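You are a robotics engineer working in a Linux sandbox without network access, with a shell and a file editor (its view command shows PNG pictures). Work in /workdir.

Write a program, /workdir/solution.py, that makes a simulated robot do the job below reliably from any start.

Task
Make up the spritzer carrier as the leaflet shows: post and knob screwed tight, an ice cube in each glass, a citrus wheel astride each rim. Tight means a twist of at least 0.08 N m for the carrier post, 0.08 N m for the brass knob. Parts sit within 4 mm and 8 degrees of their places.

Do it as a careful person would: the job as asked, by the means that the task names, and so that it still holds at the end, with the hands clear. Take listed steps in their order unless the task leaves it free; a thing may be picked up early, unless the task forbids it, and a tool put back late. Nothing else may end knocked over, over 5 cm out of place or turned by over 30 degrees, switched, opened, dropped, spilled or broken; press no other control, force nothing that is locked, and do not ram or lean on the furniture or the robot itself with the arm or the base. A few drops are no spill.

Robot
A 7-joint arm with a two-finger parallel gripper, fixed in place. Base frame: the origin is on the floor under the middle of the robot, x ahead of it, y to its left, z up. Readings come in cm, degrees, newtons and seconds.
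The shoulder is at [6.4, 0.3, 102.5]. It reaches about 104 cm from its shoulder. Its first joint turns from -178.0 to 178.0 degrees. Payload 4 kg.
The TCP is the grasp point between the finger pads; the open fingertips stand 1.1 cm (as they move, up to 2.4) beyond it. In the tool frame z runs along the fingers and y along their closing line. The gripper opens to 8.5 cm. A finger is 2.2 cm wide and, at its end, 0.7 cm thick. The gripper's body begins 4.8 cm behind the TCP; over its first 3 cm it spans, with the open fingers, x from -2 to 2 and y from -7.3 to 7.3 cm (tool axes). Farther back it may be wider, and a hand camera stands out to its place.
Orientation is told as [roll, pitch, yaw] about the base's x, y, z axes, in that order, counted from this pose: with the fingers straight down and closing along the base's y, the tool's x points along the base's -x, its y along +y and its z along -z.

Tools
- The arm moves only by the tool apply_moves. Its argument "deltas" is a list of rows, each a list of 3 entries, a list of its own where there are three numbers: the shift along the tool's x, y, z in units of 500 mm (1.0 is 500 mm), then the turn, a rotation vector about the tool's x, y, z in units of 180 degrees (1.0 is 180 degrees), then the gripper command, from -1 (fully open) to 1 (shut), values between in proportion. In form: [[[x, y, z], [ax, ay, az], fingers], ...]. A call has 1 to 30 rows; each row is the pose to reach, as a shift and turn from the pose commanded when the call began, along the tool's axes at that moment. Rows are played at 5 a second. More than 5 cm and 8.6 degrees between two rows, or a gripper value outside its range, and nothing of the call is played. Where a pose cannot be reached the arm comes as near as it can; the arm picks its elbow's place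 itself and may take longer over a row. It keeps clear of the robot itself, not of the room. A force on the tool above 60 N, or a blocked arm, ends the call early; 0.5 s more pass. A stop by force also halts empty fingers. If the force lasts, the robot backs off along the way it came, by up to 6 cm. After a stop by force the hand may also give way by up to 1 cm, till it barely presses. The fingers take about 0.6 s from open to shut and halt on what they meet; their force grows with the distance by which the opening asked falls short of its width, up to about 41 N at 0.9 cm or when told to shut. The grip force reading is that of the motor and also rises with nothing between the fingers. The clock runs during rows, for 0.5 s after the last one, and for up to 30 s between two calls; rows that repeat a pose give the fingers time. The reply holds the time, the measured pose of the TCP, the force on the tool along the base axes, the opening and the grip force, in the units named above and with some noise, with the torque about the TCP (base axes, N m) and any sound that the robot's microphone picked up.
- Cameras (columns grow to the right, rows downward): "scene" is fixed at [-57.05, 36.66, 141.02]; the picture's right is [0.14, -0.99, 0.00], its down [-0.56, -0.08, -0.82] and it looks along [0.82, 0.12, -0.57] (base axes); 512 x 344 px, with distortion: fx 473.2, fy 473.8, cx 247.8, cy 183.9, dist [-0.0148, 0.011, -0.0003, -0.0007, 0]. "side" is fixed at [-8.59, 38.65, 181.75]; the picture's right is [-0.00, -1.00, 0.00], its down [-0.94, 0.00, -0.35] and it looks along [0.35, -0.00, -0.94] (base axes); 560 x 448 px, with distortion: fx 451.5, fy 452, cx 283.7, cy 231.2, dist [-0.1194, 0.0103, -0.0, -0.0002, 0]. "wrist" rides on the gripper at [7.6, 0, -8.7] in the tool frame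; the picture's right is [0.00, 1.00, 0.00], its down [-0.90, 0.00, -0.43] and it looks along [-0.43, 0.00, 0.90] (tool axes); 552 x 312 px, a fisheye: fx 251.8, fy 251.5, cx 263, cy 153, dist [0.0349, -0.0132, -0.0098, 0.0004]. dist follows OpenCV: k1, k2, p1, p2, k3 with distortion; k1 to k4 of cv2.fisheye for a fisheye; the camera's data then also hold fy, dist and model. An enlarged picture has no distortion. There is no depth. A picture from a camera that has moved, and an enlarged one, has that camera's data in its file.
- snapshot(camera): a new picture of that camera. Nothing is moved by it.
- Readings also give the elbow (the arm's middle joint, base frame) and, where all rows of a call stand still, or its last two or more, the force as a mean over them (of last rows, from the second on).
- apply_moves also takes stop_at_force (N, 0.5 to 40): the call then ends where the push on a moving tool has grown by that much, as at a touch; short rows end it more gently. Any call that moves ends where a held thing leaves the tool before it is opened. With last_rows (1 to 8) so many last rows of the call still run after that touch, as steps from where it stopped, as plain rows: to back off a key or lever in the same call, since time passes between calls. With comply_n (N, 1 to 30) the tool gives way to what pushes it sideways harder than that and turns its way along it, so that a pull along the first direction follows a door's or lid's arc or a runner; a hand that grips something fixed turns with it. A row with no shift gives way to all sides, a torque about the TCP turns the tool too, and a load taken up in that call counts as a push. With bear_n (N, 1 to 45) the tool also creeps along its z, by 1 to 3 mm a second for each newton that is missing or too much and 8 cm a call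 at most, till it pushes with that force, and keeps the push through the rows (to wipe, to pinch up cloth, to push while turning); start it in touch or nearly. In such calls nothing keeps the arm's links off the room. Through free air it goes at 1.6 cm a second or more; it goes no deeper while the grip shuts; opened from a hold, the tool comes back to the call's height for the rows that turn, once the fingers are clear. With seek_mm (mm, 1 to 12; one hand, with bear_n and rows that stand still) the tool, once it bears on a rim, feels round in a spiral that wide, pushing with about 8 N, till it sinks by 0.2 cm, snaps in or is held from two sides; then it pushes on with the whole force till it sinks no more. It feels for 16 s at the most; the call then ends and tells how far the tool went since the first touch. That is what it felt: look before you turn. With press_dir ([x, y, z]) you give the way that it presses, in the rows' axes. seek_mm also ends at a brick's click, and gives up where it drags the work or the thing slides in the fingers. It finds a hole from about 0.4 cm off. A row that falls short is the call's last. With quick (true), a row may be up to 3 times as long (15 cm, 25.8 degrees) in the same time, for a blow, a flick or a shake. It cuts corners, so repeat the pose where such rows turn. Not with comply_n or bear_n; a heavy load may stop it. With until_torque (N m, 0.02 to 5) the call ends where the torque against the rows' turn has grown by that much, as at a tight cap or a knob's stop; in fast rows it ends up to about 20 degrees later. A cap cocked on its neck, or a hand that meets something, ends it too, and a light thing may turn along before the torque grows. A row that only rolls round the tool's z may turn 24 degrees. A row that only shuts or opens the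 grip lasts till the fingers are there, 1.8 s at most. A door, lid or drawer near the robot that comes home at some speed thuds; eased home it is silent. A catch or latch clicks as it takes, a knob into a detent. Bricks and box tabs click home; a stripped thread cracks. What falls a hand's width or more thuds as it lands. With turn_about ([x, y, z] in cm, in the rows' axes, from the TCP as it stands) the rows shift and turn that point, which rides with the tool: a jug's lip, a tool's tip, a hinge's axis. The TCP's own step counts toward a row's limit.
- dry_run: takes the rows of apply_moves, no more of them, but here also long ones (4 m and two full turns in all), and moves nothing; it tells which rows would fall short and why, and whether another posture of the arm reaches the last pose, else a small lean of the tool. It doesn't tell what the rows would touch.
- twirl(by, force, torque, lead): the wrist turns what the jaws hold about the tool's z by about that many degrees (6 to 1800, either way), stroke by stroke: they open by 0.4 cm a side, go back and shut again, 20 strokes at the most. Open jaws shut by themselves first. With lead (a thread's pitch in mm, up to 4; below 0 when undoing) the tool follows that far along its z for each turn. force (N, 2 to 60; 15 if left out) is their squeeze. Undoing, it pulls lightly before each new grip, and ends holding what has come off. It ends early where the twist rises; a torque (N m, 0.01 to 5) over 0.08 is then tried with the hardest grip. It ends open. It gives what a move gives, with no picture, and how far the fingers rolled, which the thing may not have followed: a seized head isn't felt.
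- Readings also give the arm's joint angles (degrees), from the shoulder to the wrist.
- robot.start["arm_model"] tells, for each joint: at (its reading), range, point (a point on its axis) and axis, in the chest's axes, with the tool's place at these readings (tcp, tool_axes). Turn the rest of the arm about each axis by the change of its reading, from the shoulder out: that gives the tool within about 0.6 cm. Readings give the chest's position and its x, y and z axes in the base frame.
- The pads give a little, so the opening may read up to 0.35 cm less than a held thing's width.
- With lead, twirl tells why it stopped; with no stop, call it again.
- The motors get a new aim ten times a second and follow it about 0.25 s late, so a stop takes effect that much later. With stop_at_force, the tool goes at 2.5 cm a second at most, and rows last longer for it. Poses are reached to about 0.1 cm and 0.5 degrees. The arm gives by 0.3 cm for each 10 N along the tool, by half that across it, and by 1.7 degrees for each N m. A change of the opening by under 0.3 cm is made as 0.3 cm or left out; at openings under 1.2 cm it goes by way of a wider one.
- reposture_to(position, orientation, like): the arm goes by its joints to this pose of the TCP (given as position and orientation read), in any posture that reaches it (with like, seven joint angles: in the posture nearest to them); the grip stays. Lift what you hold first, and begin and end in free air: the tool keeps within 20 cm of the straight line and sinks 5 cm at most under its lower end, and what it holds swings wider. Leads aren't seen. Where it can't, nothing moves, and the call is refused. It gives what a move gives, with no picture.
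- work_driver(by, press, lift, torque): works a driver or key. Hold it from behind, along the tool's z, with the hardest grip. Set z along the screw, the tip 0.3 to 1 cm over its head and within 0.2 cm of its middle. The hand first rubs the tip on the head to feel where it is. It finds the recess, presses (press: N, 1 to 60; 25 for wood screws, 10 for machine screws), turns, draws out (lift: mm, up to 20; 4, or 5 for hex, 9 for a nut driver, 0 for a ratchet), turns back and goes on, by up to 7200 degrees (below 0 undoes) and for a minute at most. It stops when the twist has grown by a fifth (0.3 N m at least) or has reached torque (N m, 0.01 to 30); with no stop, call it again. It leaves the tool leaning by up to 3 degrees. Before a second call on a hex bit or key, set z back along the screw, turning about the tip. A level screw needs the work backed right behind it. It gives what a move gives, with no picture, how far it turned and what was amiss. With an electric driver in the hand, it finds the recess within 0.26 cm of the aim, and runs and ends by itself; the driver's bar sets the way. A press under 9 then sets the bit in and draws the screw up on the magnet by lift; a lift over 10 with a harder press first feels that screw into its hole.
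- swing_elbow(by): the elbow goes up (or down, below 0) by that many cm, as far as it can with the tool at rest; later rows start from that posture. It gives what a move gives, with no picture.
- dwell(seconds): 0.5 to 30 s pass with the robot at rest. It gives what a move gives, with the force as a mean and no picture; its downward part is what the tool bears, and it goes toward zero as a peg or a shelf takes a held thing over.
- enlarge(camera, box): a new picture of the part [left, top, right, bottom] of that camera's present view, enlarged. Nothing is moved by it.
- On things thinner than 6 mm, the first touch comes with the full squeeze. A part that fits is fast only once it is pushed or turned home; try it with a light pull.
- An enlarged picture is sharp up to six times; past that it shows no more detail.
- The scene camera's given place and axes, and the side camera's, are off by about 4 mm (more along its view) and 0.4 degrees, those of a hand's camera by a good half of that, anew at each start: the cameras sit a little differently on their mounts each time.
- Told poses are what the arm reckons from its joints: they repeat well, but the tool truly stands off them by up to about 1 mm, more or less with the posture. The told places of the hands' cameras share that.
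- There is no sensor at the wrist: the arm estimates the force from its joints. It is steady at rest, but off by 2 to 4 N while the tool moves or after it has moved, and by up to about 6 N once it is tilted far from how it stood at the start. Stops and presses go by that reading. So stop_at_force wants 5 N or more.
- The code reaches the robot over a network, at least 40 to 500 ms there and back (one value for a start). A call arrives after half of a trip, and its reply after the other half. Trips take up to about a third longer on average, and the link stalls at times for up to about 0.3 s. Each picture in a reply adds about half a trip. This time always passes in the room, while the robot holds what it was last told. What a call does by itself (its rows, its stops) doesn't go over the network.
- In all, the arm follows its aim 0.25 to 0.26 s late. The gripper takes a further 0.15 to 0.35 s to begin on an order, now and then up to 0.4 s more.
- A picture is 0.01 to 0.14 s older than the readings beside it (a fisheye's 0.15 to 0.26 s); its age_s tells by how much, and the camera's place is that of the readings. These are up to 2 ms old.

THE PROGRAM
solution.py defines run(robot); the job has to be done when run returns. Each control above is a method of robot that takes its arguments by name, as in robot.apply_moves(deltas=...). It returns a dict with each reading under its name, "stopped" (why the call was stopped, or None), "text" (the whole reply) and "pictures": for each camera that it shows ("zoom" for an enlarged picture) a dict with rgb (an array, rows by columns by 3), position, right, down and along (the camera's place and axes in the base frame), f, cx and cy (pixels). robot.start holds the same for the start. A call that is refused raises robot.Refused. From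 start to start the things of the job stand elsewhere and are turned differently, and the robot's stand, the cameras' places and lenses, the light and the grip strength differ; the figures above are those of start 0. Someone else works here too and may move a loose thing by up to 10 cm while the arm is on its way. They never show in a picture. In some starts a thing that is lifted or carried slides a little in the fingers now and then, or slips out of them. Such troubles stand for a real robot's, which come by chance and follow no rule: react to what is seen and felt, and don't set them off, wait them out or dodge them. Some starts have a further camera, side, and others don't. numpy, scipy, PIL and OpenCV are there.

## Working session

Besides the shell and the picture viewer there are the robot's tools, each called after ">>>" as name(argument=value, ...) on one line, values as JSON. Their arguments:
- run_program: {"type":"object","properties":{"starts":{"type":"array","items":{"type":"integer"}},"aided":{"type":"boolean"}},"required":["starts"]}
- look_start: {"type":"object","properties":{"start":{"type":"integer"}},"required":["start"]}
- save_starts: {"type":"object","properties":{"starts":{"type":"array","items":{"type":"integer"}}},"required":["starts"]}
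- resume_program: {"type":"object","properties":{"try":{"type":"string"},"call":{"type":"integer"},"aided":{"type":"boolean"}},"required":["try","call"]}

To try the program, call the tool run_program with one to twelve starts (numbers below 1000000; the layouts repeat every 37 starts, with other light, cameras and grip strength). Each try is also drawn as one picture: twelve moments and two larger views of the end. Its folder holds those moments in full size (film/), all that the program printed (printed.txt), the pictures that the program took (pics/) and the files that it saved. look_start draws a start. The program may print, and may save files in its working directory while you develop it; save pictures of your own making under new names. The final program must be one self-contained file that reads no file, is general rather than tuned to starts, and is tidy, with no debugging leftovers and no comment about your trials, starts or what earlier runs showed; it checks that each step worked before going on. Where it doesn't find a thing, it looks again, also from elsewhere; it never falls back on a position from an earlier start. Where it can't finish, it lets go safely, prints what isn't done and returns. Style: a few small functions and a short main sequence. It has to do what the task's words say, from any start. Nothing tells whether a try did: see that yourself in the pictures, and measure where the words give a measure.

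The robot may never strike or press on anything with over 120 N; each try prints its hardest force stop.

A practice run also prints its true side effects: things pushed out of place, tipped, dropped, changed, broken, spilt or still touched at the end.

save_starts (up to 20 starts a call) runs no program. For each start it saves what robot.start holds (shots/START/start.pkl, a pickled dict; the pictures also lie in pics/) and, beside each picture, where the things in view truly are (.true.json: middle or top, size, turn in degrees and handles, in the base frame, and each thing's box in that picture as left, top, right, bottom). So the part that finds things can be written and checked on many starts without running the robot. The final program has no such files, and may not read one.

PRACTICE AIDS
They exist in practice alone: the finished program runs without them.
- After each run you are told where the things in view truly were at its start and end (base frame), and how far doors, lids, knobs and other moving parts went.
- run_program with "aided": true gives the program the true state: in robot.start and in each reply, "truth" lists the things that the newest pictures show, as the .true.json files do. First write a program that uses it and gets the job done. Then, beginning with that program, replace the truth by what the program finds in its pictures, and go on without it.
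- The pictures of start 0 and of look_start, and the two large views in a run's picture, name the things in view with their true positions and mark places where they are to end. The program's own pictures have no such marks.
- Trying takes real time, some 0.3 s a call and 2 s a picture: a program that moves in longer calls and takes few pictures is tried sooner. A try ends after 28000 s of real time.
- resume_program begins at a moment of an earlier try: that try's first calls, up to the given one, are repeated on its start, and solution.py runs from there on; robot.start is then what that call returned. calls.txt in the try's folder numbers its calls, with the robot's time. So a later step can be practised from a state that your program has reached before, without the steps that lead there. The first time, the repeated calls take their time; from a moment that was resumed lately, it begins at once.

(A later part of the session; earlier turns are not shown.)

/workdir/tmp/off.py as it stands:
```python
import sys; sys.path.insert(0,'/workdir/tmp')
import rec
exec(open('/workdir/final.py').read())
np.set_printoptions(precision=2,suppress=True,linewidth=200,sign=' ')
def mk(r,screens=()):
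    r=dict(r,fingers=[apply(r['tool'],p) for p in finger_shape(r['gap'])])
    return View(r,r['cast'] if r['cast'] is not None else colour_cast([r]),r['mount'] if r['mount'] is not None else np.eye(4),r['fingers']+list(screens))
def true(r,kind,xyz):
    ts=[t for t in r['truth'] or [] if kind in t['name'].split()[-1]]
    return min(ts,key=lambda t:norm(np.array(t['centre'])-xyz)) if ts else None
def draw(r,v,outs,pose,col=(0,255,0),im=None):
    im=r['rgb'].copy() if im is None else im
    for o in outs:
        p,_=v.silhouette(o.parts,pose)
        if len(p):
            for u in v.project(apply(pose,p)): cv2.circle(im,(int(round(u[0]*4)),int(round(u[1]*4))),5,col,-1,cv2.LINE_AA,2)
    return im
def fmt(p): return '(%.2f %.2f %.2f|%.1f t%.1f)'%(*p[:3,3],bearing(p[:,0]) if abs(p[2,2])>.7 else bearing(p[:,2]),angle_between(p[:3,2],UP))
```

```bash
cd /workdir; cat src/f_scene.py; cat tmp/dev.py; cat tmp/x7.py; cat tmp/s.py | cut -c1-200
```

```text
# ---------------------------------------------------------------- what is where

class Thing:
    def __init__(self, kind, pose, look=None):
        self.kind, self.pose, self.look, self.flavour = kind, pose, look, None

    @property
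    def parts(self):
        return [apply(self.pose, part) for part in SHAPES[self.kind]]

    @property
    def points(self):
        return np.vstack(self.parts)

    @property
    def middle(self):
        return self.points.mean(axis=0)

    @property
    def surround(self):
        """Points round the thing that a picture of it should take in."""
        return np.vstack([self.points, self.middle + rings((np.ptp(self.points[:, :2], axis=0).max() / 2 + 2.5, 0))])

    def refit(self, views):
        """Fit the pose to new views; returns the share of the outline seen and how far the thing was moved."""
        before = self.middle
        pivot = shift(*before) @ turn("z", bearing((self.pose @ inv(self.look.rest))[:, 0]))
        self.pose, share = fit(self.look.outlines, views, self.pose, self.look.play, max(self.look.blur, 0.6), pivot)
        return share, norm(self.middle - before)


class Place:
    """Where the leaflet puts a thing, in the carrier's frame, and from over which pocket it is seen.
    It is filled once the thing is there, and done once that is tight or sits true."""

    def __init__(self, kind, offset, pocket=0, flavour=None):
        self.kind, self.offset, self.pocket, self.flavour = kind, offset, pocket, flavour
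        self.name = f"{flavour or ''} {kind}".strip()
        self.filled, self.done, self.seen, self.corrections = False, False, None, 0


def leaflet_places():
    """Limes go on one diagonal and lemons on the other, each pointing to its corner of the carrier."""
    places = [Place("post", shift(z=DECK)), Place("knob", shift(z=DECK + POST_HEIGHT))]
    for k, pocket in enumerate(POCKETS):
        glass = shift(*pocket, POCKET_FLOOR)
        astride = turn("z", bearing(pocket)) @ shift(RIM_RADIUS, 0, GLASS_HEIGHT - WHEEL_SLOT)
        places += [Place("glass", glass, k), Place("cube", glass @ shift(z=GLASS_FLOOR), k),
                   Place("wheel", glass @ astride, k, ("lime", "lemon")[k % 2])]
    return places


STUDS = {"post": rings((0.36, DECK), (0.36, DECK + CARRIER_STUD)),
         "knob": rings((0.36, DECK + POST_HEIGHT), (0.36, DECK + POST_HEIGHT + POST_STUD))}
SUPPORTS = {"cube": "dish", "wheel": "rack"}
SURVEY = [(0, 42, 0), (-30, 42, 0), (-30, 62, 20), (-8, 62, 20), (14, 62, 20), (36, 62, 20), (30, 42, 0)]
WIDER_SURVEY = [(48, 52, 10), (24, 66, 25), (3, 52, 10), (-20, 66, 25), (-45, 52, 10)]
SURVEY_HEIGHT = TABLE + 36
LIKELY, SURE = 0.3, 0.55
TOLERANCE = np.array([0.4, 8.0])


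class Scene:
    """Finds the things with the hand's camera and keeps track of them."""

    def __init__(self, arm):
        self.arm, self.cast, self.mount, self.first_sights = arm, None, None, {}
        self.carrier, self.loose, self.standing, self.area = None, [], [], None
        self.places, self.begun = leaflet_places(), set()
        overview = arm.robot.start["pictures"]["scene"]
        position, along = np.array(overview["position"]), np.array(overview["along"])
        self.azimuth = bearing(position + along * (TABLE - position[2]) / along[2] - arm.shoulder)

    def ahead(self, distance, aside=0.0, height=TABLE):
        return np.r_[self.arm.shoulder[:2], height] + distance * heading(self.azimuth + aside)

    def target(self, place):
        return self.carrier.pose @ place.offset

    def undone(self):
        return [place for place in self.places if not place.done]

    def placed(self):
        return [Thing(place.kind, self.target(place)) for place in self.places if place.filled]

    def space(self, ignore=lambda thing: False):
        things = [self.carrier] + self.placed() + self.loose + self.standing
        return Space(self.arm, [thing for thing in things if not ignore(thing)])

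    def view(self, picture, screens=()):
        mount = np.eye(4) if self.mount is None else self.mount
        return View(picture, self.cast, mount, picture["fingers"] + list(screens))

    def look(self, points=None, screens=()):
        return self.view(self.arm.picture(points), screens)

    def tour(self, stations, points=None):
        """Pictures from above the table, each station as (turn aside, distance, lean)."""
        arm, pictures = self.arm, []
        for aside, distance, lean in stations:
            pose = shift(*self.ahead(distance, aside, SURVEY_HEIGHT)) @ hand(self.azimuth + aside, lean)
            if not pictures:
                if self.carrier:
                    arm.travel(pose, self.space())
                arm.reposture(pose)
            arm.follow(arm.between(arm.aim, pose))
            pictures.append(arm.picture(points))
        return pictures

    def survey(self):
        """Look over the whole table, and again from elsewhere if something is missing."""
        pictures, ready = [], False
        for stations in (SURVEY, WIDER_SURVEY):
            for station, picture in zip(stations, self.tour(stations)):
                pictures.append(dict(picture, earlier=self.first_sights.setdefault(station, picture["rgb"])))
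            self.cast = colour_cast(pictures) if self.cast is None else self.cast
            ready = ready or self.find_carrier(pictures)
            if ready and self.find_parts(pictures):
                return
        if not ready:
            raise Trouble("the carrier was not found")

    def find_carrier(self, pictures):
        if self.mount is not None:
            self.track_carrier(pictures, radius=25)
            self.inspect([place for place in self.places if place.kind in self.begun])
            return True
        views = [self.view(picture) for picture in pictures]
        found = search(LOOKS["carrier"], views, self.ahead(52), 45, 3)
        if found and found[0][1] > LIKELY:
            self.carrier, self.standing = Thing("carrier", found[0][0]), [self.find_leaflet(views)]
            self.calibrate(views)
        return self.mount is not None

    def track_carrier(self, pictures, screens=(), radius=3, slack=0.0):
        """Follow the carrier if it has shifted or turned by more than the slack, keeping its pockets' identity."""
        look, before = LOOKS["carrier"], self.carrier.pose

        def refit(pose):
            pose = closest_spin("carrier", pose, before)
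            hidden = [part for thing in self.placed() for part in Thing(thing.kind, pose @ inv(before) @ thing.pose).parts]
            return fit(look.outlines, [self.view(p, [*screens, *hidden]) for p in pictures], pose, FLAT, 0.8)

        found = [refit(before)]
        if found[0][1] < 0.7:
            rough = look._replace(outlines=look.outlines[:1], signs=look.signs[:1])
            views = [self.view(picture, screens) for picture in pictures]
            found += [refit(pose) for pose, _ in search(rough, views, before[:, 3], radius, 2)]
        pose, share = max(found, key=lambda item: item[1])
        if share < 0.45:
            raise Trouble("the carrier is no longer where it was")
        if not near(before, pose, slack, 4 * slack):
            self.carrier.pose = pose

    def find_leaflet(self, views):
        look = LOOKS["leaflet"]._replace(yaws=self.azimuth - 90 + np.arange(-32, 33, 4))
        found = [fit(look.outlines, views, pose, FLAT, 5.0) for pose, _ in search(look, views, self.ahead(72), 22, 6)]
        if not found:
            raise Trouble("the leaflet was not found")
        return Thing("leaflet", max(found, key=lambda item: item[1])[0])

    def picture_over(self, pocket):
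        """A picture of the carrier with the camera straight above one of its pockets."""
        arm, spot = self.arm, apply(self.carrier.pose, np.r_[POCKETS[pocket], 33])
        ahead = bearing(spot - arm.shoulder)
        side = ahead + np.clip(wrap(bearing(spot - self.carrier.middle) - ahead), -135, 135)
        arm.gap = OPEN
        arm.travel(arm.lifted(shift(*spot) @ hand(side, 12) @ shift(*-arm.camera[:3, 3]), 0), self.space())
        return arm.picture(self.carrier.points)

    def pictures_over(self, pockets):
        ahead = bearing(self.carrier.middle - self.arm.shoulder) - bearing(self.carrier.pose[:, 0])
        return {k: self.picture_over(k) for k in sorted(pockets, key=lambda k: wrap(bearing(POCKETS[k]) - ahead))}

    def inspect(self, places):
        """See from above which of these places hold their things."""
        pictures = self.pictures_over({place.pocket for place in places})
        if pictures:
            self.track_carrier(pictures.values())
        for place in places:
            self.judge(place, self.view(pictures[place.pocket]))

    def judge(self, place, view):
        target, outlines = self.target(place), OUTLINES[place.kind]
        if place.kind == "post":
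            outlines = [Outline(SHAPES["post"][-1:], "yellow", 0.6)]
        spread, starts = {"glass": ((0.3, 0.3, 0.1, 0, 0, 0), [np.eye(4)]),
                          "cube": ((0.5, 0.5, 0, 0, 0, 15), [turn("z", yaw) for yaw in (0, 30, -30)]),
                          "wheel": ((0.3, 0.3, 0.1, 0, 0, 5), [np.eye(4)])
                          }.get(place.kind, ((0.05, 0.05, 0.5, 0, 0, 0), [shift(z=0.4)]))
        pose, share = max((fit(outlines, [view], target @ start, spread, 0.7) for start in starts), key=lambda item: item[1])
        place.seen = closest_spin(place.kind, pose, target)
        if place.kind in STUDS:
            place.filled = place.done or share > LIKELY
        else:
            strictness = min(0.72 + 0.05 * place.corrections, 0.95)
            place.filled = share > SURE
            place.done = place.filled and (place.done or near(place.seen, target, *strictness * TOLERANCE))

    def calibrate(self, views):
        """Look at the carrier from four sides, to fit both its pose and the camera's true mount."""
        close = [self.view(picture) for picture in self.pictures_over(range(4)).values()]
        self.carrier.pose, _ = fit(OUTLINES["carrier"], close + views, self.carrier.pose, FLAT + (0.25,) * 6, 0.8)
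        self.mount = close[0].mount
        grid = apply(self.carrier.pose, level_grid((0, 0), 9, DECK, 0.2))
        along_y, along_x = np.gradient(ndimage.gaussian_filter(seen_from_above(close, "light", grid)[0], 2))
        if np.median(abs(along_x)) > np.median(abs(along_y)):
            self.carrier.pose = self.carrier.pose @ turn("z", 90)

    def missing(self, kind):
        return (sum(place.kind == kind and not place.filled for place in self.places)
                - sum(thing.kind == kind for thing in self.loose))

    def find_parts(self, pictures):
        """Find the things that are still to be placed; tells whether all of them were seen."""
        views, kinds = [self.view(picture) for picture in pictures], ("post", "cube", "wheel", "knob", "glass")
        self.loose = [thing for thing in self.loose for share, moved in [thing.refit(views)] if share > 0.45 and moved < 0.4
                      and all(norm(thing.middle - other.middle) > 1.5 for other in self.placed())]
        if self.area is None:
            for kind in kinds:
                for share, thing in self.candidates(kind, [LOOKS[kind]], views):
                    if self.missing(kind) > 0 and share > 0.45 and self.is_free(thing):
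                        self.adopt(thing, views)
            self.area = np.vstack([thing.middle for thing in self.loose] + [self.carrier.points, self.standing[0].points[:4]])
        for kind in kinds:
            if self.missing(kind) > 0:
                self.find_strays(kind, pictures)
        return all(self.missing(kind) <= 0 for kind in kinds)

    def candidates(self, kind, looks, views, centre=None, radius=55):
        centre, count = (self.ahead(52), 12) if centre is None else (centre, 2)
        found = [(share, Thing(kind, pose, look)) for look in looks for pose, share in search(look, views, centre, radius, count)]
        return sorted(found, key=lambda item: -item[0])

    def is_free(self, thing):
        """Whether no known thing takes up this one's room; the carrier's deck may bear it."""
        on_deck = thing.points[:, 2].min() > TABLE + DECK - 0.6
        others = self.standing[:1] + self.loose + self.placed()
        apart = KDTree(np.vstack([apply(other.pose, SKINS[other.kind])[:, :2] for other in others])).query(thing.middle[:2])[0]
        at_hand = self.area is None or outside(self.area, thing.middle) < 15
        return at_hand and apart > 1.2 and on_deck == (abs(apply(inv(self.carrier.pose), thing.middle)[:2]).max() < 9.8)

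    def adopt(self, thing, views):
        """Note a thing that was found, and the rack or dish under it."""
        if thing.kind in SUPPORTS and thing.look is LOOKS[thing.kind]:
            self.standing.append(Thing(SUPPORTS[thing.kind], thing.pose))
        elif thing.kind == "wheel":
            thing.pose = find_slot(views, thing.pose)
        elif thing.kind == "glass" and thing.pose[2, 2] < 0.5:
            thing.pose = find_foot(views, thing.pose)
        if thing.kind == "wheel":
            flesh = apply(thing.pose, [[(-1.0, 0, 1.0), (0, 0, 1.5), (1.0, 0, 1.0)]])
            thing.flavour = "lime" if seen_from_above(views, "red", flesh)[0].mean() < -0.12 else "lemon"
        self.loose.append(thing)

    def find_strays(self, kind, pictures):
        """Seek things that were moved or have fallen, and make sure of each in close pictures from all sides."""
        looks = [LOOKS[kind]] * (kind in SUPPORTS) + ON_TABLE[kind]
        on_deck = [look._replace(rest=raised(look.rest, DECK), height=look.height + DECK) for look in ON_TABLE[kind]]
        known = [thing for thing in self.standing + self.loose + self.placed() if thing.kind != SUPPORTS.get(kind)]
        screens = [part for thing in known for part in thing.parts]
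        found = (self.candidates(kind, looks, [self.view(p, screens + self.carrier.parts) for p in pictures])
                 + self.candidates(kind, on_deck, [self.view(p, screens) for p in pictures], self.carrier.middle, 12))
        found = (thing for share, thing in sorted(found, key=lambda item: -item[0]) if share > 0.2 and self.is_free(thing))
        for rough in islice(found, 4):
            views = [self.view(picture, screens) for picture in self.tour(SURVEY, rough.surround)]
            for share, thing in self.candidates(kind, looks + on_deck, views, rough.middle, 2.5)[:1]:
                if share > SURE and self.is_free(thing):
                    self.adopt(thing, views)
            if self.missing(kind) <= 0:
                return

    def sight(self, thing):
        """Measure a loose thing anew from where the hand is."""
        share, moved = thing.refit([self.look(thing.surround)])
        if share < 0.45 or moved > 0.8:
            raise Trouble(f"the {thing.kind} is no longer where it was")


def closest_spin(kind, pose, like):
    """The pose, turned about the thing's axis without making a difference, that is closest to another."""
    spin = bearing((inv(pose) @ like)[:, 0])
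    return pose @ turn("z", spin if SYMMETRY[kind] < 90 else round(spin / SYMMETRY[kind]) * SYMMETRY[kind])
# development wrapper: logs calls, fits and truth; appended after the program
import sys,pickle,time,traceback
np.set_printoptions(precision=2,suppress=True,linewidth=200,sign=' ')
T0=time.time(); _run=run; REC=[]; DEPTH=[0]; LAST={}
def P(*a): print(' '*DEPTH[0]+' '.join(str(x) for x in a))
def fmt(p): return '(%.2f %.2f %.2f|%.1f t%.1f)'%(*p[:3,3],bearing(p[:,0]) if abs(p[2,2])>.7 else bearing(p[:,2]),angle_between(p[:3,2],UP))
KNOWN=('time','position','orientation','wrist_force','mean force','torque','finger_gap','grasp_force','joint angles','elbow','chest position','chest axes',"joints allow a turn about the tool's z of")
class Proxy:
    def __init__(s,r): s._r=r; s.start=r.start; s.Refused=r.Refused; s.n=0
    def __getattr__(s,name):
        f=getattr(s._r,name)
        def call(**kw):
            r=f(**kw); s.n+=1
            if name=='enlarge':
                LAST['truth']=r.get('truth'); P('#%d pic%d'%(s.n,len(REC)),kw['box'])
                z=dict(r['pictures']['zoom']); z['rgb']=cv2.imencode('.png',z['rgb'])[1]
                REC.append(dict(z,tool=JOB.arm.at,gap=JOB.arm.reply['finger_gap'],truth=r.get('truth'),where=[f.name for f in traceback.extract_stack()[:-1] if f.name not in('w','call')][-6:],
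                    held=JOB.held and (JOB.held.kind,JOB.in_hand.copy(),tuple(JOB.grasp)),carrier=JOB.scene.carrier and JOB.scene.carrier.pose.copy(),mount=JOB.scene.mount,cast=JOB.scene.cast,filled=[p.filled for p in JOB.scene.places]))
            else:
                extra=[l[:110] for l in r['text'].split('\n') if l.split(':')[0] not in KNOWN and l.strip()]
                P('#%d'%s.n,name[:7],len(kw.get('deltas',[])) or '',{k:v for k,v in kw.items() if k not in('deltas','position','orientation','like')} or '','t',r.get('time'),'r%d'%(time.time()-T0),r.get('position'),'F',r.get('wrist_force'),'gap',r.get('finger_gap'),r.get('grasp_force'),'q'+','.join('%d'%q for q in r.get('joint angles',[])),extra or '')
            return r
        return call
def logged(owner,name,before=None,after=None):
    f=getattr(owner,name) if owner else globals()[name]
    def w(*a,**k):
        if before: P(name,before(*a,**k))
        DEPTH[0]+=bool(before)
        try: r=f(*a,**k)
        except Trouble as e:
            if not getattr(e,'told',0): P('TROUBLE in',name,e); e.told=1
            raise
        finally: DEPTH[0]-=bool(before)
        if after and (t:=after(r,*a,**k)): P('->',name,t)
        return r
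    setattr(owner,name,w) if owner else globals().__setitem__(name,w)
def true_of(kind,xyz):
    ts=[t for t in LAST.get('truth') or [] if kind in t['name'].split()[-1]]
    if not ts: return ''
    t=min(ts,key=lambda t:norm(np.array(t['centre'])-xyz)); return 'TRUE %s y%s t%s z%s'%(t['centre'],t['yaw'],t['tilt'],t['foot_top_z'])
_search=search
def search(*a,**k):
    LAST['quiet']=1
    try: r=_search(*a,**k)
    finally: LAST['quiet']=0
    P('search',[k for k,l in OUTLINES.items() if l is a[0].outlines],a[0].height,' '.join('%.0f,%.0f:%.2f'%(*p[:2,3],q) for p,q in r[:8])); return r
logged(None,'fit',after=lambda r,o,v,p,*a,**k: None if LAST.get('quiet') or 1 else '%s q%.2f moved %s'%(fmt(r[0]),r[1],np.r_[r[0][:3,3]-p[:3,3],difference(p,r[0])[3:]]))
logged(Scene,'survey',lambda s:'',lambda r,s:'mount %s carrier %s '%(difference(np.eye(4),s.mount),fmt(s.carrier.pose))+' '.join((t.flavour or t.kind)+fmt(t.pose) for t in s.loose+s.standing[:1]))
logged(Scene,'find_strays',lambda s,k,p:k)
logged(Scene,'adopt',after=lambda r,s,t,v:s.area is not None and '%s %s %s %s'%(t.flavour or t.kind,t.middle,fmt(t.pose),true_of(t.kind,t.middle)))
logged(Scene,'sight',after=lambda r,s,t,*a:qs()[-5:]+'%s %s'%(t.middle,true_of(t.kind,t.middle)))
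logged(Scene,'track_carrier',after=lambda r,s,*a,**k:qs()+fmt(s.carrier.pose)+true_of('carrier',s.carrier.middle))
logged(Scene,'judge',after=lambda r,s,p,v:'%s %s %s %s off %s %s'%(p.name,p.filled,p.done,qs(),difference(s.target(p),p.seen),true_of(p.kind,Thing(p.kind,s.target(p)).middle)))
OFF={}
logged(Scene,'judge',after=lambda r,s,p,v:OFF.__setitem__((p.kind,p.pocket),difference(s.target(p),p.seen)))
logged(Job,'fill',lambda s,p:'==== %s %s'%(p.name,fmt(s.scene.target(p))))
logged(Job,'close_on',lambda s,t,p:'%s %s cost %.1f %s'%(t.kind,fmt(t.pose),p.cost,tuple(p.grasp or ())))
_fit=fit
def fit(*a,**k):
    r=_fit(*a,**k); LAST['q']=(LAST.get('q',[])+['%.2f'%r[1]])[-4:]; return r
def qs():
    q=LAST.pop('q',[]); return 'q'+','.join(q)+' '
logged(Job,'measure_held',after=lambda r,s,*a:qs()+'%s vs plan %s %s'%(Thing(s.held.kind,s.arm.at@s.in_hand).middle,difference(np.eye(4),s.in_hand@s.grasp.tool),true_of(s.held.kind,s.arm.at[:3,3])))
logged(Job,'lower',after=lambda r,s,p,sp:'%.2f'%((s.arm.at@s.in_hand)[2,3]-s.scene.target(p)[2,3]))
logged(Arm,'seek',lambda s:'')
for n in ('put','set_aside','screw','line_up','recover','make_room','turn_ice','shake_ice','reseat'):
    if hasattr(Job,n): logged(Job,n,lambda *a,**k:'')
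_init=Job.__init__
def _i(s,r):
    global JOB; JOB=s; _init(s,r)
Job.__init__=_i
def run(robot):
    out=sys.stdout; sys.stdout=open('log.txt','w',buffering=1); t=time.time(); msg=''
    try: _run(Proxy(robot))
    except Exception: traceback.print_exc(file=sys.stdout); msg=traceback.format_exc().strip().split('\n')[-1]
    pickle.dump(REC,open('rec.pkl','wb')); print('real',time.time()-t); sys.stdout=out
    tr=[];cur=''
    for l in open('log.txt'):
        if '====' in l: cur=l.split('====')[1].split('(')[0].strip()
        if l.strip() in('turn_ice','shake_ice','reseat','seek','make_room'): tr.append(l.strip())
        if 'TROUBLE' in l: tr.append(cur+':'+l.strip()[11:60])
    print(sum(p.done for p in JOB.scene.places),'done',int(time.time()-t),'s',msg,tr,' '.join('%s %.2f/%.0f'%(k[0][0],norm(o[:2]),wrap(o[5],90)) for k,o in sorted(OFF.items()) if k[0] in('cube','wheel')))
_Job=Job
def _run(robot):
    job=resumed(robot); sc=job.scene
    for p in sc.places:
        if p.kind=='cube': p.filled=True
    sc.inspect([p for p in sc.places if p.filled])
    while job.next_place().kind!='wheel': job.fill(job.next_place())
    sc.inspect([p for p in sc.places if p.filled])

def resumed(robot):
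    S={'arm_model': {'at': [-21.89, 29.56, -49.17, 87.17, 22.86, 73.8, 150.01], 'range': [[-175.0, 175.0], [-126.0, 126.0], [-175.0, 175.0], [2.0, 145.0], [-175.0, 175.0], [-117.0, 117.0], [-175.0, 17
    robot.start=dict(S,**{k:v for k,v in robot.start.items() if k!='pictures'})
    job=Job(robot); sc=job.scene; job.arm.camera=np.array([[0.0009218747858126363, -0.9029243057524545, -0.42982871184656124, 7.566025943201218], [1.0000549476009306, 0.0007072788016692727, 0.00063323
    sc.mount,sc.cast=np.array([[0.9999930232727373, -0.0034185041742348424, 0.001505734060582547, 0.009798040673865121], [0.003419719763331703, 0.999993828345767, -0.0008054732254888461, -0.1213372292
    sc.standing=[Thing('leaflet',shift(57.820000,59.400000,74)@turn('z',-47.300000))]
    for p,f in zip(sc.places,[True, True, np.True_, True, False, np.True_, True, False, np.True_, True, False, np.True_, True, False]):
        p.filled=f; p.done=f and p.kind in STUDS
        if f: sc.begun.add(p.kind)
    return job
```

```bash
cd /workdir; cat src/c_vision.py; ls runs | tail -8; cat tmp/lg.sh; cat tmp/sub.py; cat tmp/w.py | cut -c1-260
```

```text
# ---------------------------------------------------------------- vision
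# A thing is known by outlines: parts whose picture stands out in a colour channel by some contrast.

Outline = namedtuple("Outline", "parts channel contrast")
# A look is a thing in one resting pose. It is sought by its signs in a plan at some height and at
# these yaws; then its outlines are fitted with some play.
Look = namedtuple("Look", "outlines signs rest height blur yaws play")
FLAT, ROUND = (1, 1, 0, 0, 0, 10), (1, 1, 0, 0, 0, 0)
OUTLINES = {
    "carrier": [Outline(SHAPES["carrier"], "warm", 0.5), Outline([rings((2.98, DECK), at=at) for at in POCKETS], "dark", 0.25)],
    "post": [Outline(SHAPES["post"], "warm", 0.5)],
    "knob": [Outline(SHAPES["knob"], "yellow", 0.9)],
    "glass": [Outline([rings((2.9, GLASS_HEIGHT))], "dark", 0.3), Outline([rings((2.62, GLASS_HEIGHT))], "light", 0.3)],
    "cube": [Outline(SHAPES["cube"], "cool", 0.1)],
    "wheel": [Outline(SHAPES["wheel"], "yellow", 0.8)],
    "leaflet": [Outline(SHAPES["leaflet"][:1], "light", 0.4)],
}
MARKS = {"post": [Outline([rings((1.5, 0), (1.5, 1.5))], "yellow", 0.7)], "cube": [Outline([rings((0.8, 1.4))], "berry", 0.15)]}


def look_of(kind, rest, height, blur, yaws=(0,), play=FLAT):
    return Look(OUTLINES[kind], OUTLINES[kind] + MARKS.get(kind, []), rest, height, blur, yaws, play)


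def lying_glass(tilt, yaws):
    """A glass on its side, or with one end up on something, shows only faint edges."""
    rest = shift(z=2.9 * np.sin(np.radians(tilt)) + 4.25 * np.cos(np.radians(tilt))) @ turn("y", tilt)
    return Look([Outline(SHAPES["glass"], "dark", 0.1)], [Outline(SHAPES["glass"], "edges", 0.01)],
                rest @ shift(z=-4.25), rest[2, 3], 1.0, yaws, (1, 1, 0.3, 0, 5, 10))


# Things as they are laid out.
LOOKS = {
    "carrier": look_of("carrier", shift(), DECK, 1.5, range(0, 90, 6)),
    "post": look_of("post", shift(-6.75, 0, 1.5) @ turn("y", 91), 1.5, 0.8, range(0, 360, 8), (1, 1, 0.1, 0, 1.5, 10)),
    "knob": look_of("knob", shift(), 2.2, 0.8, play=ROUND),
    "glass": look_of("glass", shift(), GLASS_HEIGHT, 0.35, play=ROUND),
    "cube": look_of("cube", shift(z=0.5), 1.9, 0.7, range(0, 90, 15)),
    "wheel": look_of("wheel", shift(z=2.95), 3.6, 0.8, range(0, 180, 15)),
    "leaflet": look_of("leaflet", shift(), 0.0, 1.5),
}
# Things on the bare table, as they are set down there and as they may lie after a fall.
ON_TABLE = {
    "post": [LOOKS["post"]],
    "knob": [LOOKS["knob"],
             look_of("knob", shift(-1.5, 0, 1.09) @ turn("y", 66), 1.9, 0.8, range(0, 360, 15), (1, 1, 0.1, 0, 3, 20))],
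    "glass": [LOOKS["glass"], lying_glass(90, range(0, 180, 10)), lying_glass(68, range(0, 360, 10))],
    "cube": [look_of("cube", shift(), 1.4, 0.7, range(0, 90, 15))],
    "wheel": [look_of("wheel", shift(z=2.38), 3.0, 0.8, range(0, 180, 15)),
              look_of("wheel", shift(z=0.4) @ turn("x", 90), 0.8, 0.8, play=ROUND)],
}


def colour_cast(pictures):
    """The camera's tint, as log ratios of red to green and green to blue, taken from the grey table."""
    logs = np.log(np.concatenate([p["rgb"][:2 * len(p["rgb"]) // 3].reshape(-1, 3) for p in pictures]) + 4.0)
    return np.median(logs[:, :2] - logs[:, 1:], axis=0)


def camera_pose(picture):
    return np.vstack([np.c_[picture["right"], picture["down"], picture["along"], picture["position"]], [0, 0, 0, 1]])


def edges(rgb):
    light = np.log(cv2.GaussianBlur(rgb.astype(np.float32), (0, 0), 0.8) + 4).mean(axis=2)
    return np.minimum(abs(light - cv2.GaussianBlur(light, (0, 0), 2.5)), 0.05)


class View:
    """An enlarged picture from the hand's camera. The mount corrects the camera's told place, screens hide
    parts of the view, and edges that an earlier picture from the same place shows too are left out."""

    def __init__(self, picture, cast, mount, screens):
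        self.told, self.mount = camera_pose(picture), mount
        self.f, self.centre = picture["f"], np.array([picture["cx"], picture["cy"]])
        logs = np.log(cv2.GaussianBlur(picture["rgb"].astype(np.float32), (0, 0), 0.8) + 4)
        red, yellow = logs[..., 0] - logs[..., 1] - float(cast[0]), logs[..., 1] - logs[..., 2] - float(cast[1])
        light = logs.mean(axis=2)
        self.channels = {"light": light, "dark": -light, "red": red, "yellow": np.clip(yellow, 0, 1),
                         "warm": np.clip(red + np.minimum(yellow, 0.4), -0.1, 0.7),
                         "cool": np.clip(-yellow - np.minimum(red, 0), -0.1, 0.25),
                         "berry": np.clip(red - yellow, -0.05, 0.3), "edges": edges(picture["rgb"])}
        if "earlier" in picture:
            old = cv2.dilate(cv2.GaussianBlur(edges(picture["earlier"]), (0, 0), 1), np.ones((3, 3)))
            self.channels["edges"] = np.maximum(self.channels["edges"] - old, 0)
        self.clear = np.pad(np.ones(np.array(light.shape) - 2, np.float32), 1)
        for part in screens:
            corners = np.clip(self.project(part), -5e3, 5e3).astype(np.int32)
            cv2.fillConvexPoly(self.clear, cv2.convexHull(corners), 0)
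        self.clear = cv2.erode(self.clear, np.ones((11, 11)))

    def project(self, points):
        seen = apply(inv(self.told @ self.mount), points)
        return self.centre + self.f * seen[..., :2] / np.maximum(seen[..., 2:], 0.5)

    def read(self, channel, pixels):
        image = self.clear if channel == "clear" else self.channels[channel]
        return cv2.remap(image, pixels.astype(np.float32), None, cv2.INTER_LINEAR, borderMode=cv2.BORDER_REPLICATE)

    def silhouette(self, parts, pose):
        """Points of the parts that make their visible outline, and its outward normals in the picture."""
        hulls = []
        for part in parts:
            pixels = self.project(apply(pose, part)).astype(np.float32)
            order = cv2.convexHull(pixels, returnPoints=False).ravel()
            hulls.append((part[order], pixels[order]))
        points, normals = [], []
        for own, (corners, pixels) in enumerate(hulls):
            sides = np.roll(pixels, -1, axis=0) - pixels
            lengths = norm(sides, axis=1) + 1e-6
            marks = np.r_[0, np.cumsum(lengths)]
            along = np.linspace(0, marks[-1], int(np.clip(marks[-1] / 5, 8, 120)), endpoint=False)
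            i = np.searchsorted(marks, along, side="right") - 1
            share = ((along - marks[i]) / lengths[i])[:, None]
            point = corners[i] * (1 - share) + np.roll(corners, -1, axis=0)[i] * share
            pixel = self.project(apply(pose, point))
            keep = self.read("clear", pixel[None])[0] > 0.5
            for other, (_, hull) in enumerate(hulls):
                if other != own:
                    keep &= [cv2.pointPolygonTest(hull, tuple(p), True) < -1.5 for p in pixel]
            points.append(point[keep])
            normals.append((sides[i, ::-1] * [1, -1] / lengths[i, None])[keep])
        return np.vstack(points), np.vstack(normals)

    def trace(self, outline, pose, reach):
        """The picture's edges within reach of an outline, or None where too little of it is in view."""
        points, normals = self.silhouette(outline.parts, pose)
        if len(points) < 6:
            return None
        scale = self.f / max(apply(inv(self.told) @ pose, points)[:, 2].mean(), 1.0)
        width = int(np.clip(reach * scale, 2, 80))
        offsets = np.arange(-width - 3, width + 3.1, 0.5)
        pixels = self.project(apply(pose, points))
        across = pixels[:, None] + offsets[:, None] * normals[:, None]
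        profile = sum(self.read(outline.channel, across + k * (normals[:, ::-1] * [1, -1])[:, None])
                      for k in (-1.5, 0, 1.5)) / 3
        slope = -8 * ndimage.gaussian_filter1d(profile, 2.0, axis=1, order=1)[:, 5:-5] / outline.contrast
        before, peak, after = slope[:, :-2], slope[:, 1:-1], slope[:, 2:]
        merit = (peak >= before) * (peak > after) * peak * (1 - 0.3 * (offsets[6:-6] / width) ** 2)
        best = np.arange(len(merit)), merit.argmax(axis=1)
        place = offsets[6 + best[1]] + 0.25 * ((before - after) / np.minimum(before - 2 * peak + after, -1e-6))[best]
        is_edge = merit[best] > 0.25
        return Trace(self, points, normals, pixels + (place * is_edge)[:, None] * normals, is_edge, scale)


class Trace(namedtuple("Trace", "view points normals pixels is_edge scale")):
    def misses(self, pose):
        """How far the outline at this pose lies from the edges, in units of what they can tell."""
        apart = ((self.view.project(apply(pose, self.points)) - self.pixels) * self.normals).sum(axis=1)
        return np.where(self.is_edge, apart / (0.7 + 0.03 * self.scale), 100.0)


def settle(misses, start, spread, slack):
    """Robust least squares; spread tells how far each unknown is expected to stray from zero."""
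    x, stiffness = start.copy(), 1 / np.maximum(spread, 1e-6) ** 2
    for _ in range(4):
        r = misses(x)
        slopes = np.stack([(misses(x + 1e-3 * e) - r) / 1e-3 if s else 0 * r
                           for e, s in zip(np.eye(len(x)), spread)], axis=1)
        weights = 0.2 / (1 + (r / slack) ** 2) ** 2
        x -= np.linalg.solve(slopes.T * weights @ slopes + np.diag(stiffness), slopes.T @ (weights * r) + stiffness * x)
    return x


def fit(outlines, views, pose, spread, reach, pivot=None):
    """Move the pose about the pivot till the outlines lie on the pictures' edges. Twelve spreads instead
    of six fit the camera's mount too. Returns the pose and the share of the outline that met an edge."""
    pivot = pose if pivot is None else pivot
    spread, mount = np.array(spread, float), views[0].mount

    def placed(x):
        if len(x) > 6:
            for view in views:
                view.mount = mount @ nudge(x[6:])
        return pivot @ nudge(x[:6]) @ inv(pivot) @ pose

    def misses(x):
        where = placed(x)
        return np.concatenate([trace.misses(where) for trace in traces])

    x = np.zeros(len(spread))
    for stride in np.geomspace(reach, 0.12, 4):
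        traces = [t for view in views for o in outlines if (t := view.trace(o, placed(x), stride))]
        if not traces:
            return pose, 0.0
        x = settle(misses, x, spread, 1 + 10 * stride)
    hits = abs(misses(x)) < 2
    return placed(x), hits.sum() / (len(hits) + 5)


def seen_from_above(views, channel, grid):
    """The views' mean picture on a level grid of points, and where any of them shows it."""
    total, count = 0.0, 0.0
    for view in views:
        pixels = view.project(grid)
        clear = view.read("clear", pixels)
        total, count = total + clear * view.read(channel, pixels), count + clear
    seen = count > 0.5
    nearest = ndimage.distance_transform_edt(~seen, return_distances=False, return_indices=True)
    return (total / np.maximum(count, 0.5))[tuple(nearest)], seen


def stencil(outline, pose, blur, step):
    """A filter that gives 1 where the outline's plan stands out by its contrast."""
    plans = [apply(pose, part)[:, :2] for part in outline.parts]
    grid = level_grid((0, 0), max(abs(plan).max() for plan in plans) + 3 * blur, 1.0, step)
    image = np.clip(0.5 - np.min([outside(plan, grid) for plan in plans], axis=0) / step, 0, 1).astype(np.float32)
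    edge = image - cv2.GaussianBlur(image, (0, 0), blur / step)
    return edge / (edge * image).sum() / outline.contrast


def level_grid(centre, radius, height, step):
    steps = step * np.arange(-int(radius / step), int(radius / step) + 1)
    x, y = np.meshgrid(centre[0] + steps, centre[1] + steps)
    return np.dstack([x, y, np.full_like(x, height)])


def search(look, views, centre, radius, count):
    """Up to count fitted poses of a thing within a radius, as (pose, share of its outline seen), best first."""
    step = min(look.blur / 2, 0.5)
    size = max(norm(apply(look.rest, part)[:, :2], axis=1).max() for o in look.outlines for part in o.parts)
    grid = level_grid(centre, radius + size, TABLE + look.height, step)
    plans = [seen_from_above(views, outline.channel, grid) for outline in look.signs]
    scores = np.array([np.min([cv2.filter2D(plan, -1, stencil(o, turn("z", yaw) @ look.rest, look.blur, step))
                               for o, (plan, _) in zip(look.signs, plans)], axis=0) for yaw in look.yaws])
    score = scores.max(axis=0) * plans[0][1] * (norm(grid[..., :2] - centre[:2], axis=2) <= radius)
    found = []
    while len(found) < count and score.max() > 0.15:
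        cell = np.unravel_index(score.argmax(), score.shape)
        frame = shift(*grid[cell][:2], TABLE) @ turn("z", look.yaws[scores[:, cell[0], cell[1]].argmax()])
        found.append(fit(look.outlines, views, frame @ look.rest, look.play, look.blur, frame))
        score[norm(grid - grid[cell], axis=2) < max(2.5, size / 2)] = 0
    return sorted(found, key=lambda item: -item[1])


def find_slot(views, pose):
    """The wheel's pose, rolled till its slot lies on the dullest spoke of the face in view."""
    angles, total = np.arange(0, 360, 2), 0.0
    spokes = np.array([apply(turn("y", angle), [(0, 0, -r) for r in (0.8, 1.1, 1.4, 1.7)]) for angle in angles])
    for view in views:
        camera = apply(inv(pose), view.told[:3, 3])
        pixels = view.project(apply(pose, spokes + [0, 0.39 * np.sign(camera[1]), 0]))
        weight = view.read("clear", pixels).min() * (camera[1] / norm(camera)) ** 2
        total = total + weight * (view.read("light", pixels) + view.read("yellow", pixels)).mean(axis=1)
    return pose @ turn("y", angles[ndimage.gaussian_filter1d(total, 4, mode="wrap").argmin()])


def find_foot(views, pose):
    """The lying glass's pose, end for end if the thick foot, which bends the light more, is at its other end."""
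    poses = pose, pose @ shift(z=GLASS_HEIGHT) @ turn("y", 180)
    band = np.array([box((0,), np.linspace(-2.4, 2.4, 25), np.linspace(0.4, 1.4, 11))])
    return max(poses, key=lambda pose: seen_from_above(views, "edges", apply(pose, band))[0].mean())
034_start45
035_start38
036_start38
037_start38
038_start38
039_start45
040_start45
041_start38
#!/bin/sh
# brief log: lg.sh run [pattern]
awk '/^ *#/ && !/stopped|heard|swing|twirl|repost/ {next} /^ *search/ {next} /^ *(put|line_up) *$/ {next} {print}' /workdir/runs/$1/log.txt | sed 's/; the commanded pose.*//; s/the force on the tool changed by as much as was asked/touch/; s/{[^}]*}//; s/  */ /g' | cut -c1-${2:-175}
def sub(f,a,b):
    f='/workdir/'+f; s=open(f).read(); assert s.count(a)==1,(f,a,s.count(a)); open(f,'w').write(s.replace(a,b))
def between(f,a,b,new):
    f='/workdir/'+f; s=open(f).read(); i=s.index(a); j=s.index(b,i) if b else len(s); open(f,'w').write(s[:i]+new+s[j:])
exec(open('/workdir/tmp/off.py').read())
import pickle,json,glob,time
L=pickle.load(open('/workdir/tmp/leaflets.pkl','rb'))
def truth(s):
    T={}
    for f in glob.glob('/workdir/shots/%d/**/*.true.json'%s,recursive=True):
        d=json.load(open(f))
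        for t in (d if isinstance(d,list) else d['things']): T[(t['name'],tuple(t['centre']))]=t
    return list(T.values())
class FakeArm(Kinematics): pass
def world(s):
    """a Job with the true layout"""
    st=pickle.load(open(f'/workdir/shots/{s}/start.pkl','rb'))
    class R: start=st
    job=Job(R); sc=job.scene
    for t in truth(s):
        k=[k for k in ('post','knob','glass','cube','wheel','carrier') if t['name'].endswith(k) and t['name'].split()[0] in('spritzer','berry','lime','lemon','carrier','brass')]
        if not k: continue
        k=k[0]; th=Thing(k,shift(*t['centre'][:2],74)@turn('z',t['yaw'])@LOOKS[k].rest,LOOKS[k])
        if k=='carrier': sc.carrier=th; continue
        if k=='wheel': th.flavour=t['name'].split()[0]
        sc.loose.append(th)
        if k in SUPPORTS: sc.standing.append(Thing(SUPPORTS[k],th.pose))
    ok=min(apply(inv(L[s]),[t.pose[:3,3] for t in sc.loose if t.kind!='glass'])[:,1]*-1)>-8 and s not in (0,4,8,9,18,28)
    lf=Thing('leaflet',L[s] if ok else shift(200,200,74)); sc.standing.insert(0,lf)
    sc.area=np.vstack([t.middle for t in sc.loose]+[sc.carrier.points]+[lf.points[:4]]*int(ok))
    return job
```

```bash
cd /workdir; d=$(ls -d runs/* | tail -1); echo $d; cut -c1-220 $d/log.txt | tail -40; cat tmp/s.py | cut -c1-1500 | tail -9; cat tmp/mks.py
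```

```text
runs/041_start38
-> judge cube True False q0.89,0.80,0.89  off [ -0.07  -0.13   0.     0.     0.   -24.9 ] 
-> judge glass True True q0.83  off [ 0.02 -0.06 -0.06  0.    0.    0.  ] 
-> judge cube True False q0.89,0.16,0.89  off [ -0.24  -0.08   0.     0.     0.   -14.07] 
-> judge glass True True q0.85  off [-0.05  0.09 -0.03  0.    0.    0.  ] 
-> judge cube True False q0.89,0.43,0.89  off [-0.1  -0.58  0.    0.    0.   -2.54] 
-> judge glass True True q0.87  off [ 0.09  0.08 -0.03  0.    0.    0.  ] 
-> judge cube True True q0.89,0.89,0.89  off [ 0.15 -0.06  0.    0.    0.    2.6 ] 
fill ==== cube (43.82 62.50 76.10|35.8 t0.0)
 turn_ice 
  close_on glass (43.82 62.50 75.20|35.8 t0.0) cost inf ()
   TROUBLE in close_on the glass is out of reach
Traceback (most recent call last):
  File "solution.py", line 1521, in run
    try: _run(Proxy(robot))
         ~~~~^^^^^^^^^^^^^^
  File "solution.py", line 1547, in _run
    while job.next_place().kind!='wheel': job.fill(job.next_place())
                                          ~~~~~~~~^^^^^^^^^^^^^^^^^^
  File "solution.py", line 1476, in w
    try: r=f(*a,**k)
           ~^^^^^^^^
  File "solution.py", line 1397, in fill
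    self.correct(place)
    ~~~~~~~~~~~~^^^^^^^
  File "solution.py", line 1360, in correct
    self.turn_ice(place)
    ~~~~~~~~~~~~~^^^^^^^
  File "solution.py", line 1476, in w
    try: r=f(*a,**k)
           ~^^^^^^^^
  File "solution.py", line 1324, in turn_ice
    self.close_on(glass, plan)
    ~~~~~~~~~~~~~^^^^^^^^^^^^^
  File "solution.py", line 1476, in w
    try: r=f(*a,**k)
           ~^^^^^^^^
  File "solution.py", line 1168, in close_on
    raise Trouble(f"the {thing.kind} is out of reach")
<run_path>.Trouble: the glass is out of reach
real 7.478725433349609
    S={'arm_model': {'at': [-21.89, 29.56, -49.17, 87.17, 22.86, 73.8, 150.01], 'range': [[-175.0, 175.0], [-126.0, 126.0], [-175.0, 175.0], [2.0, 145.0], [-175.0, 175.0], [-117.0, 117.0], [-175.0, 175.0]], 'point': [[6.0, 0.0, -12.84], [5.8, -0.5, 0.0], [15.19, -4.96, 18.3], [24.59, -8.29, 36.84], [41.69, 2.27, 31.26], [50.48, 7.37, 28.3], [50.47, 7.39, 11.55]], 'axis': [[0.0, 0.0, 1.0], [0.3729, 0.9279, 0.0], [-0.4578, 0.184, -0.8698], [-0.3669, 0.8521, 0.3733], [-0.8315, -0.4803, 0.2792], [-0.5002, 0.8659, 0.0002], [0.0004, 0.0, 1.0]], 'slides': [False, False, False, False, False, False, False], 'tcp': [50.46, 7.39, -2.65], 'tool_axes': [[-1.0, -0.0004, 0.0004], [-0.0004, 1.0, 0.0], [-0.0004, 0.0, -1.0]]}, 'chest position': [-0.02, -0.01, 102.47], 'pictures': {'wrist': {'position': [43.57, -2.86, 111.13], 'right': [0.0011, 1.0, -0.0012], 'down': [0.9024, -0.0005, 0.4309], 'along': [0.4309, -0.0015, -0.9024], 'f': 251.8, 'cx': 263.0, 'cy': 153.0, 'fy': 251.5, 'dist': [0.0349, -0.0132, -0.0098, 0.0004], 'model': 'fisheye', 'age_s': 0.212}, 'scene': {'position': [-61.72, 86.33, 161.25], 'right': [-0.3801, -0.925, 0.0], 'down': [-0.5398, 0.2218, -0.8121], 'along': [0.7511, -0.3086, -0.5836], 'f': 481.0, 'cx':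 247.8, 'cy': 183.9, 'fy': 481.6, 'dist': [-0.0148, 0.011, -0.0003, -0.0007, 0], 'model': 'radial', 'age_s': 0.096}}}; S["pictures"]["wrist"]["rgb"]=np.zeros((312,552,3))
    robot.start=dict(S,**{k:v for k,v in robot.start.items() if k!='pictures'})
    job=Job(robot); sc=job.scene; job.arm.camera=np.array([[0.0009218747858126363, -0.9029243057524545, -0.42982871184656124, 7.566025943201218], [1.0000549476009306, 0.0007072788016692727, 0.000633231735433519, -0.012183733618833514], [-0.00022787228706293175, -0.4298262298163586, 0.9028666055901589, -8.686771723916863], [0.0, 0.0, 0.0, 1.0]])
    sc.mount,sc.cast=np.array([[0.9999930232727373, -0.0034185041742348424, 0.001505734060582547, 0.009798040673865121], [0.003419719763331703, 0.999993828345767, -0.0008054732254888461, -0.12133722921423434], [-0.0015029712541289695, 0.0008106167944471691, 0.999998541987848, -0.05763698654371168], [0.0, 0.0, 0.0, 1.0]]),np.array([0.09531017980432477, 0.11551288712184427]); sc.carrier=Thing('carrier',np.array([[0.8109334151818831, -0.5851384418592299, 0.0, 42.60032321569485], [0.5851384418592305, 0.810933415181883, 0.0, 54.93113997703], [0.0, 0.0, 1.0, 74.0], [0.0, 0.0, 0.0, 1.0]]))
    sc.standing=[Thing('leaflet',shift(57.820000,59.400000,74)@turn('z',-47.300000))]
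    for p,f in zip(sc.places,[True, True, np.True_, True, False, np.True_, True, False, np.True_, True, False, np.True_, True, False]):
        p.filled=f; p.done=f and p.kind in STUDS
        if f: sc.begun.add(p.kind)
    return job
# mks.py run picture-index: writes tmp/s.py with the state needed after a resume
exec(open('/workdir/tmp/off.py').read())
import pickle,json,re
run,i=sys.argv[1],int(sys.argv[2])
st=pickle.load(open('/workdir/shots/%d/start.pkl'%(int(run.split('start')[1])%37),'rb'))
r=pickle.load(open('/workdir/runs/%s/rec.pkl'%run,'rb'))[i]
cam=inv(r['tool'])@camera_pose(r)
w=json.load(open('/workdir/runs/%s/pics/000_wrist.json'%run)); s=json.load(open('/workdir/runs/%s/pics/000_scene.json'%run))
lf=[float(x) for x in re.search(r'leaflet\((\S+) (\S+) \S+\|(\S+)',open('/workdir/runs/%s/log.txt'%run).read()).groups()]
open('/workdir/tmp/s.py','w').write('''
def resumed(robot):
    S=%r; S["pictures"]["wrist"]["rgb"]=np.zeros((312,552,3))
    robot.start=dict(S,**{k:v for k,v in robot.start.items() if k!='pictures'})
    job=Job(robot); sc=job.scene; job.arm.camera=np.array(%r)
    sc.mount,sc.cast=np.array(%r),np.array(%r); sc.carrier=Thing('carrier',np.array(%r))
    sc.standing=[Thing('leaflet',shift(%f,%f,74)@turn('z',%f))]
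    for p,f in zip(sc.places,%r):
        p.filled=f; p.done=f and p.kind in STUDS
        if f: sc.begun.add(p.kind)
    return job
'''%({'arm_model':st['arm_model'],'chest position':st['chest position'],'pictures':{'wrist':w,'scene':s}},cam.tolist(),r['mount'].tolist(),r['cast'].tolist(),r['carrier'].tolist(),*lf,r['filled']))
```

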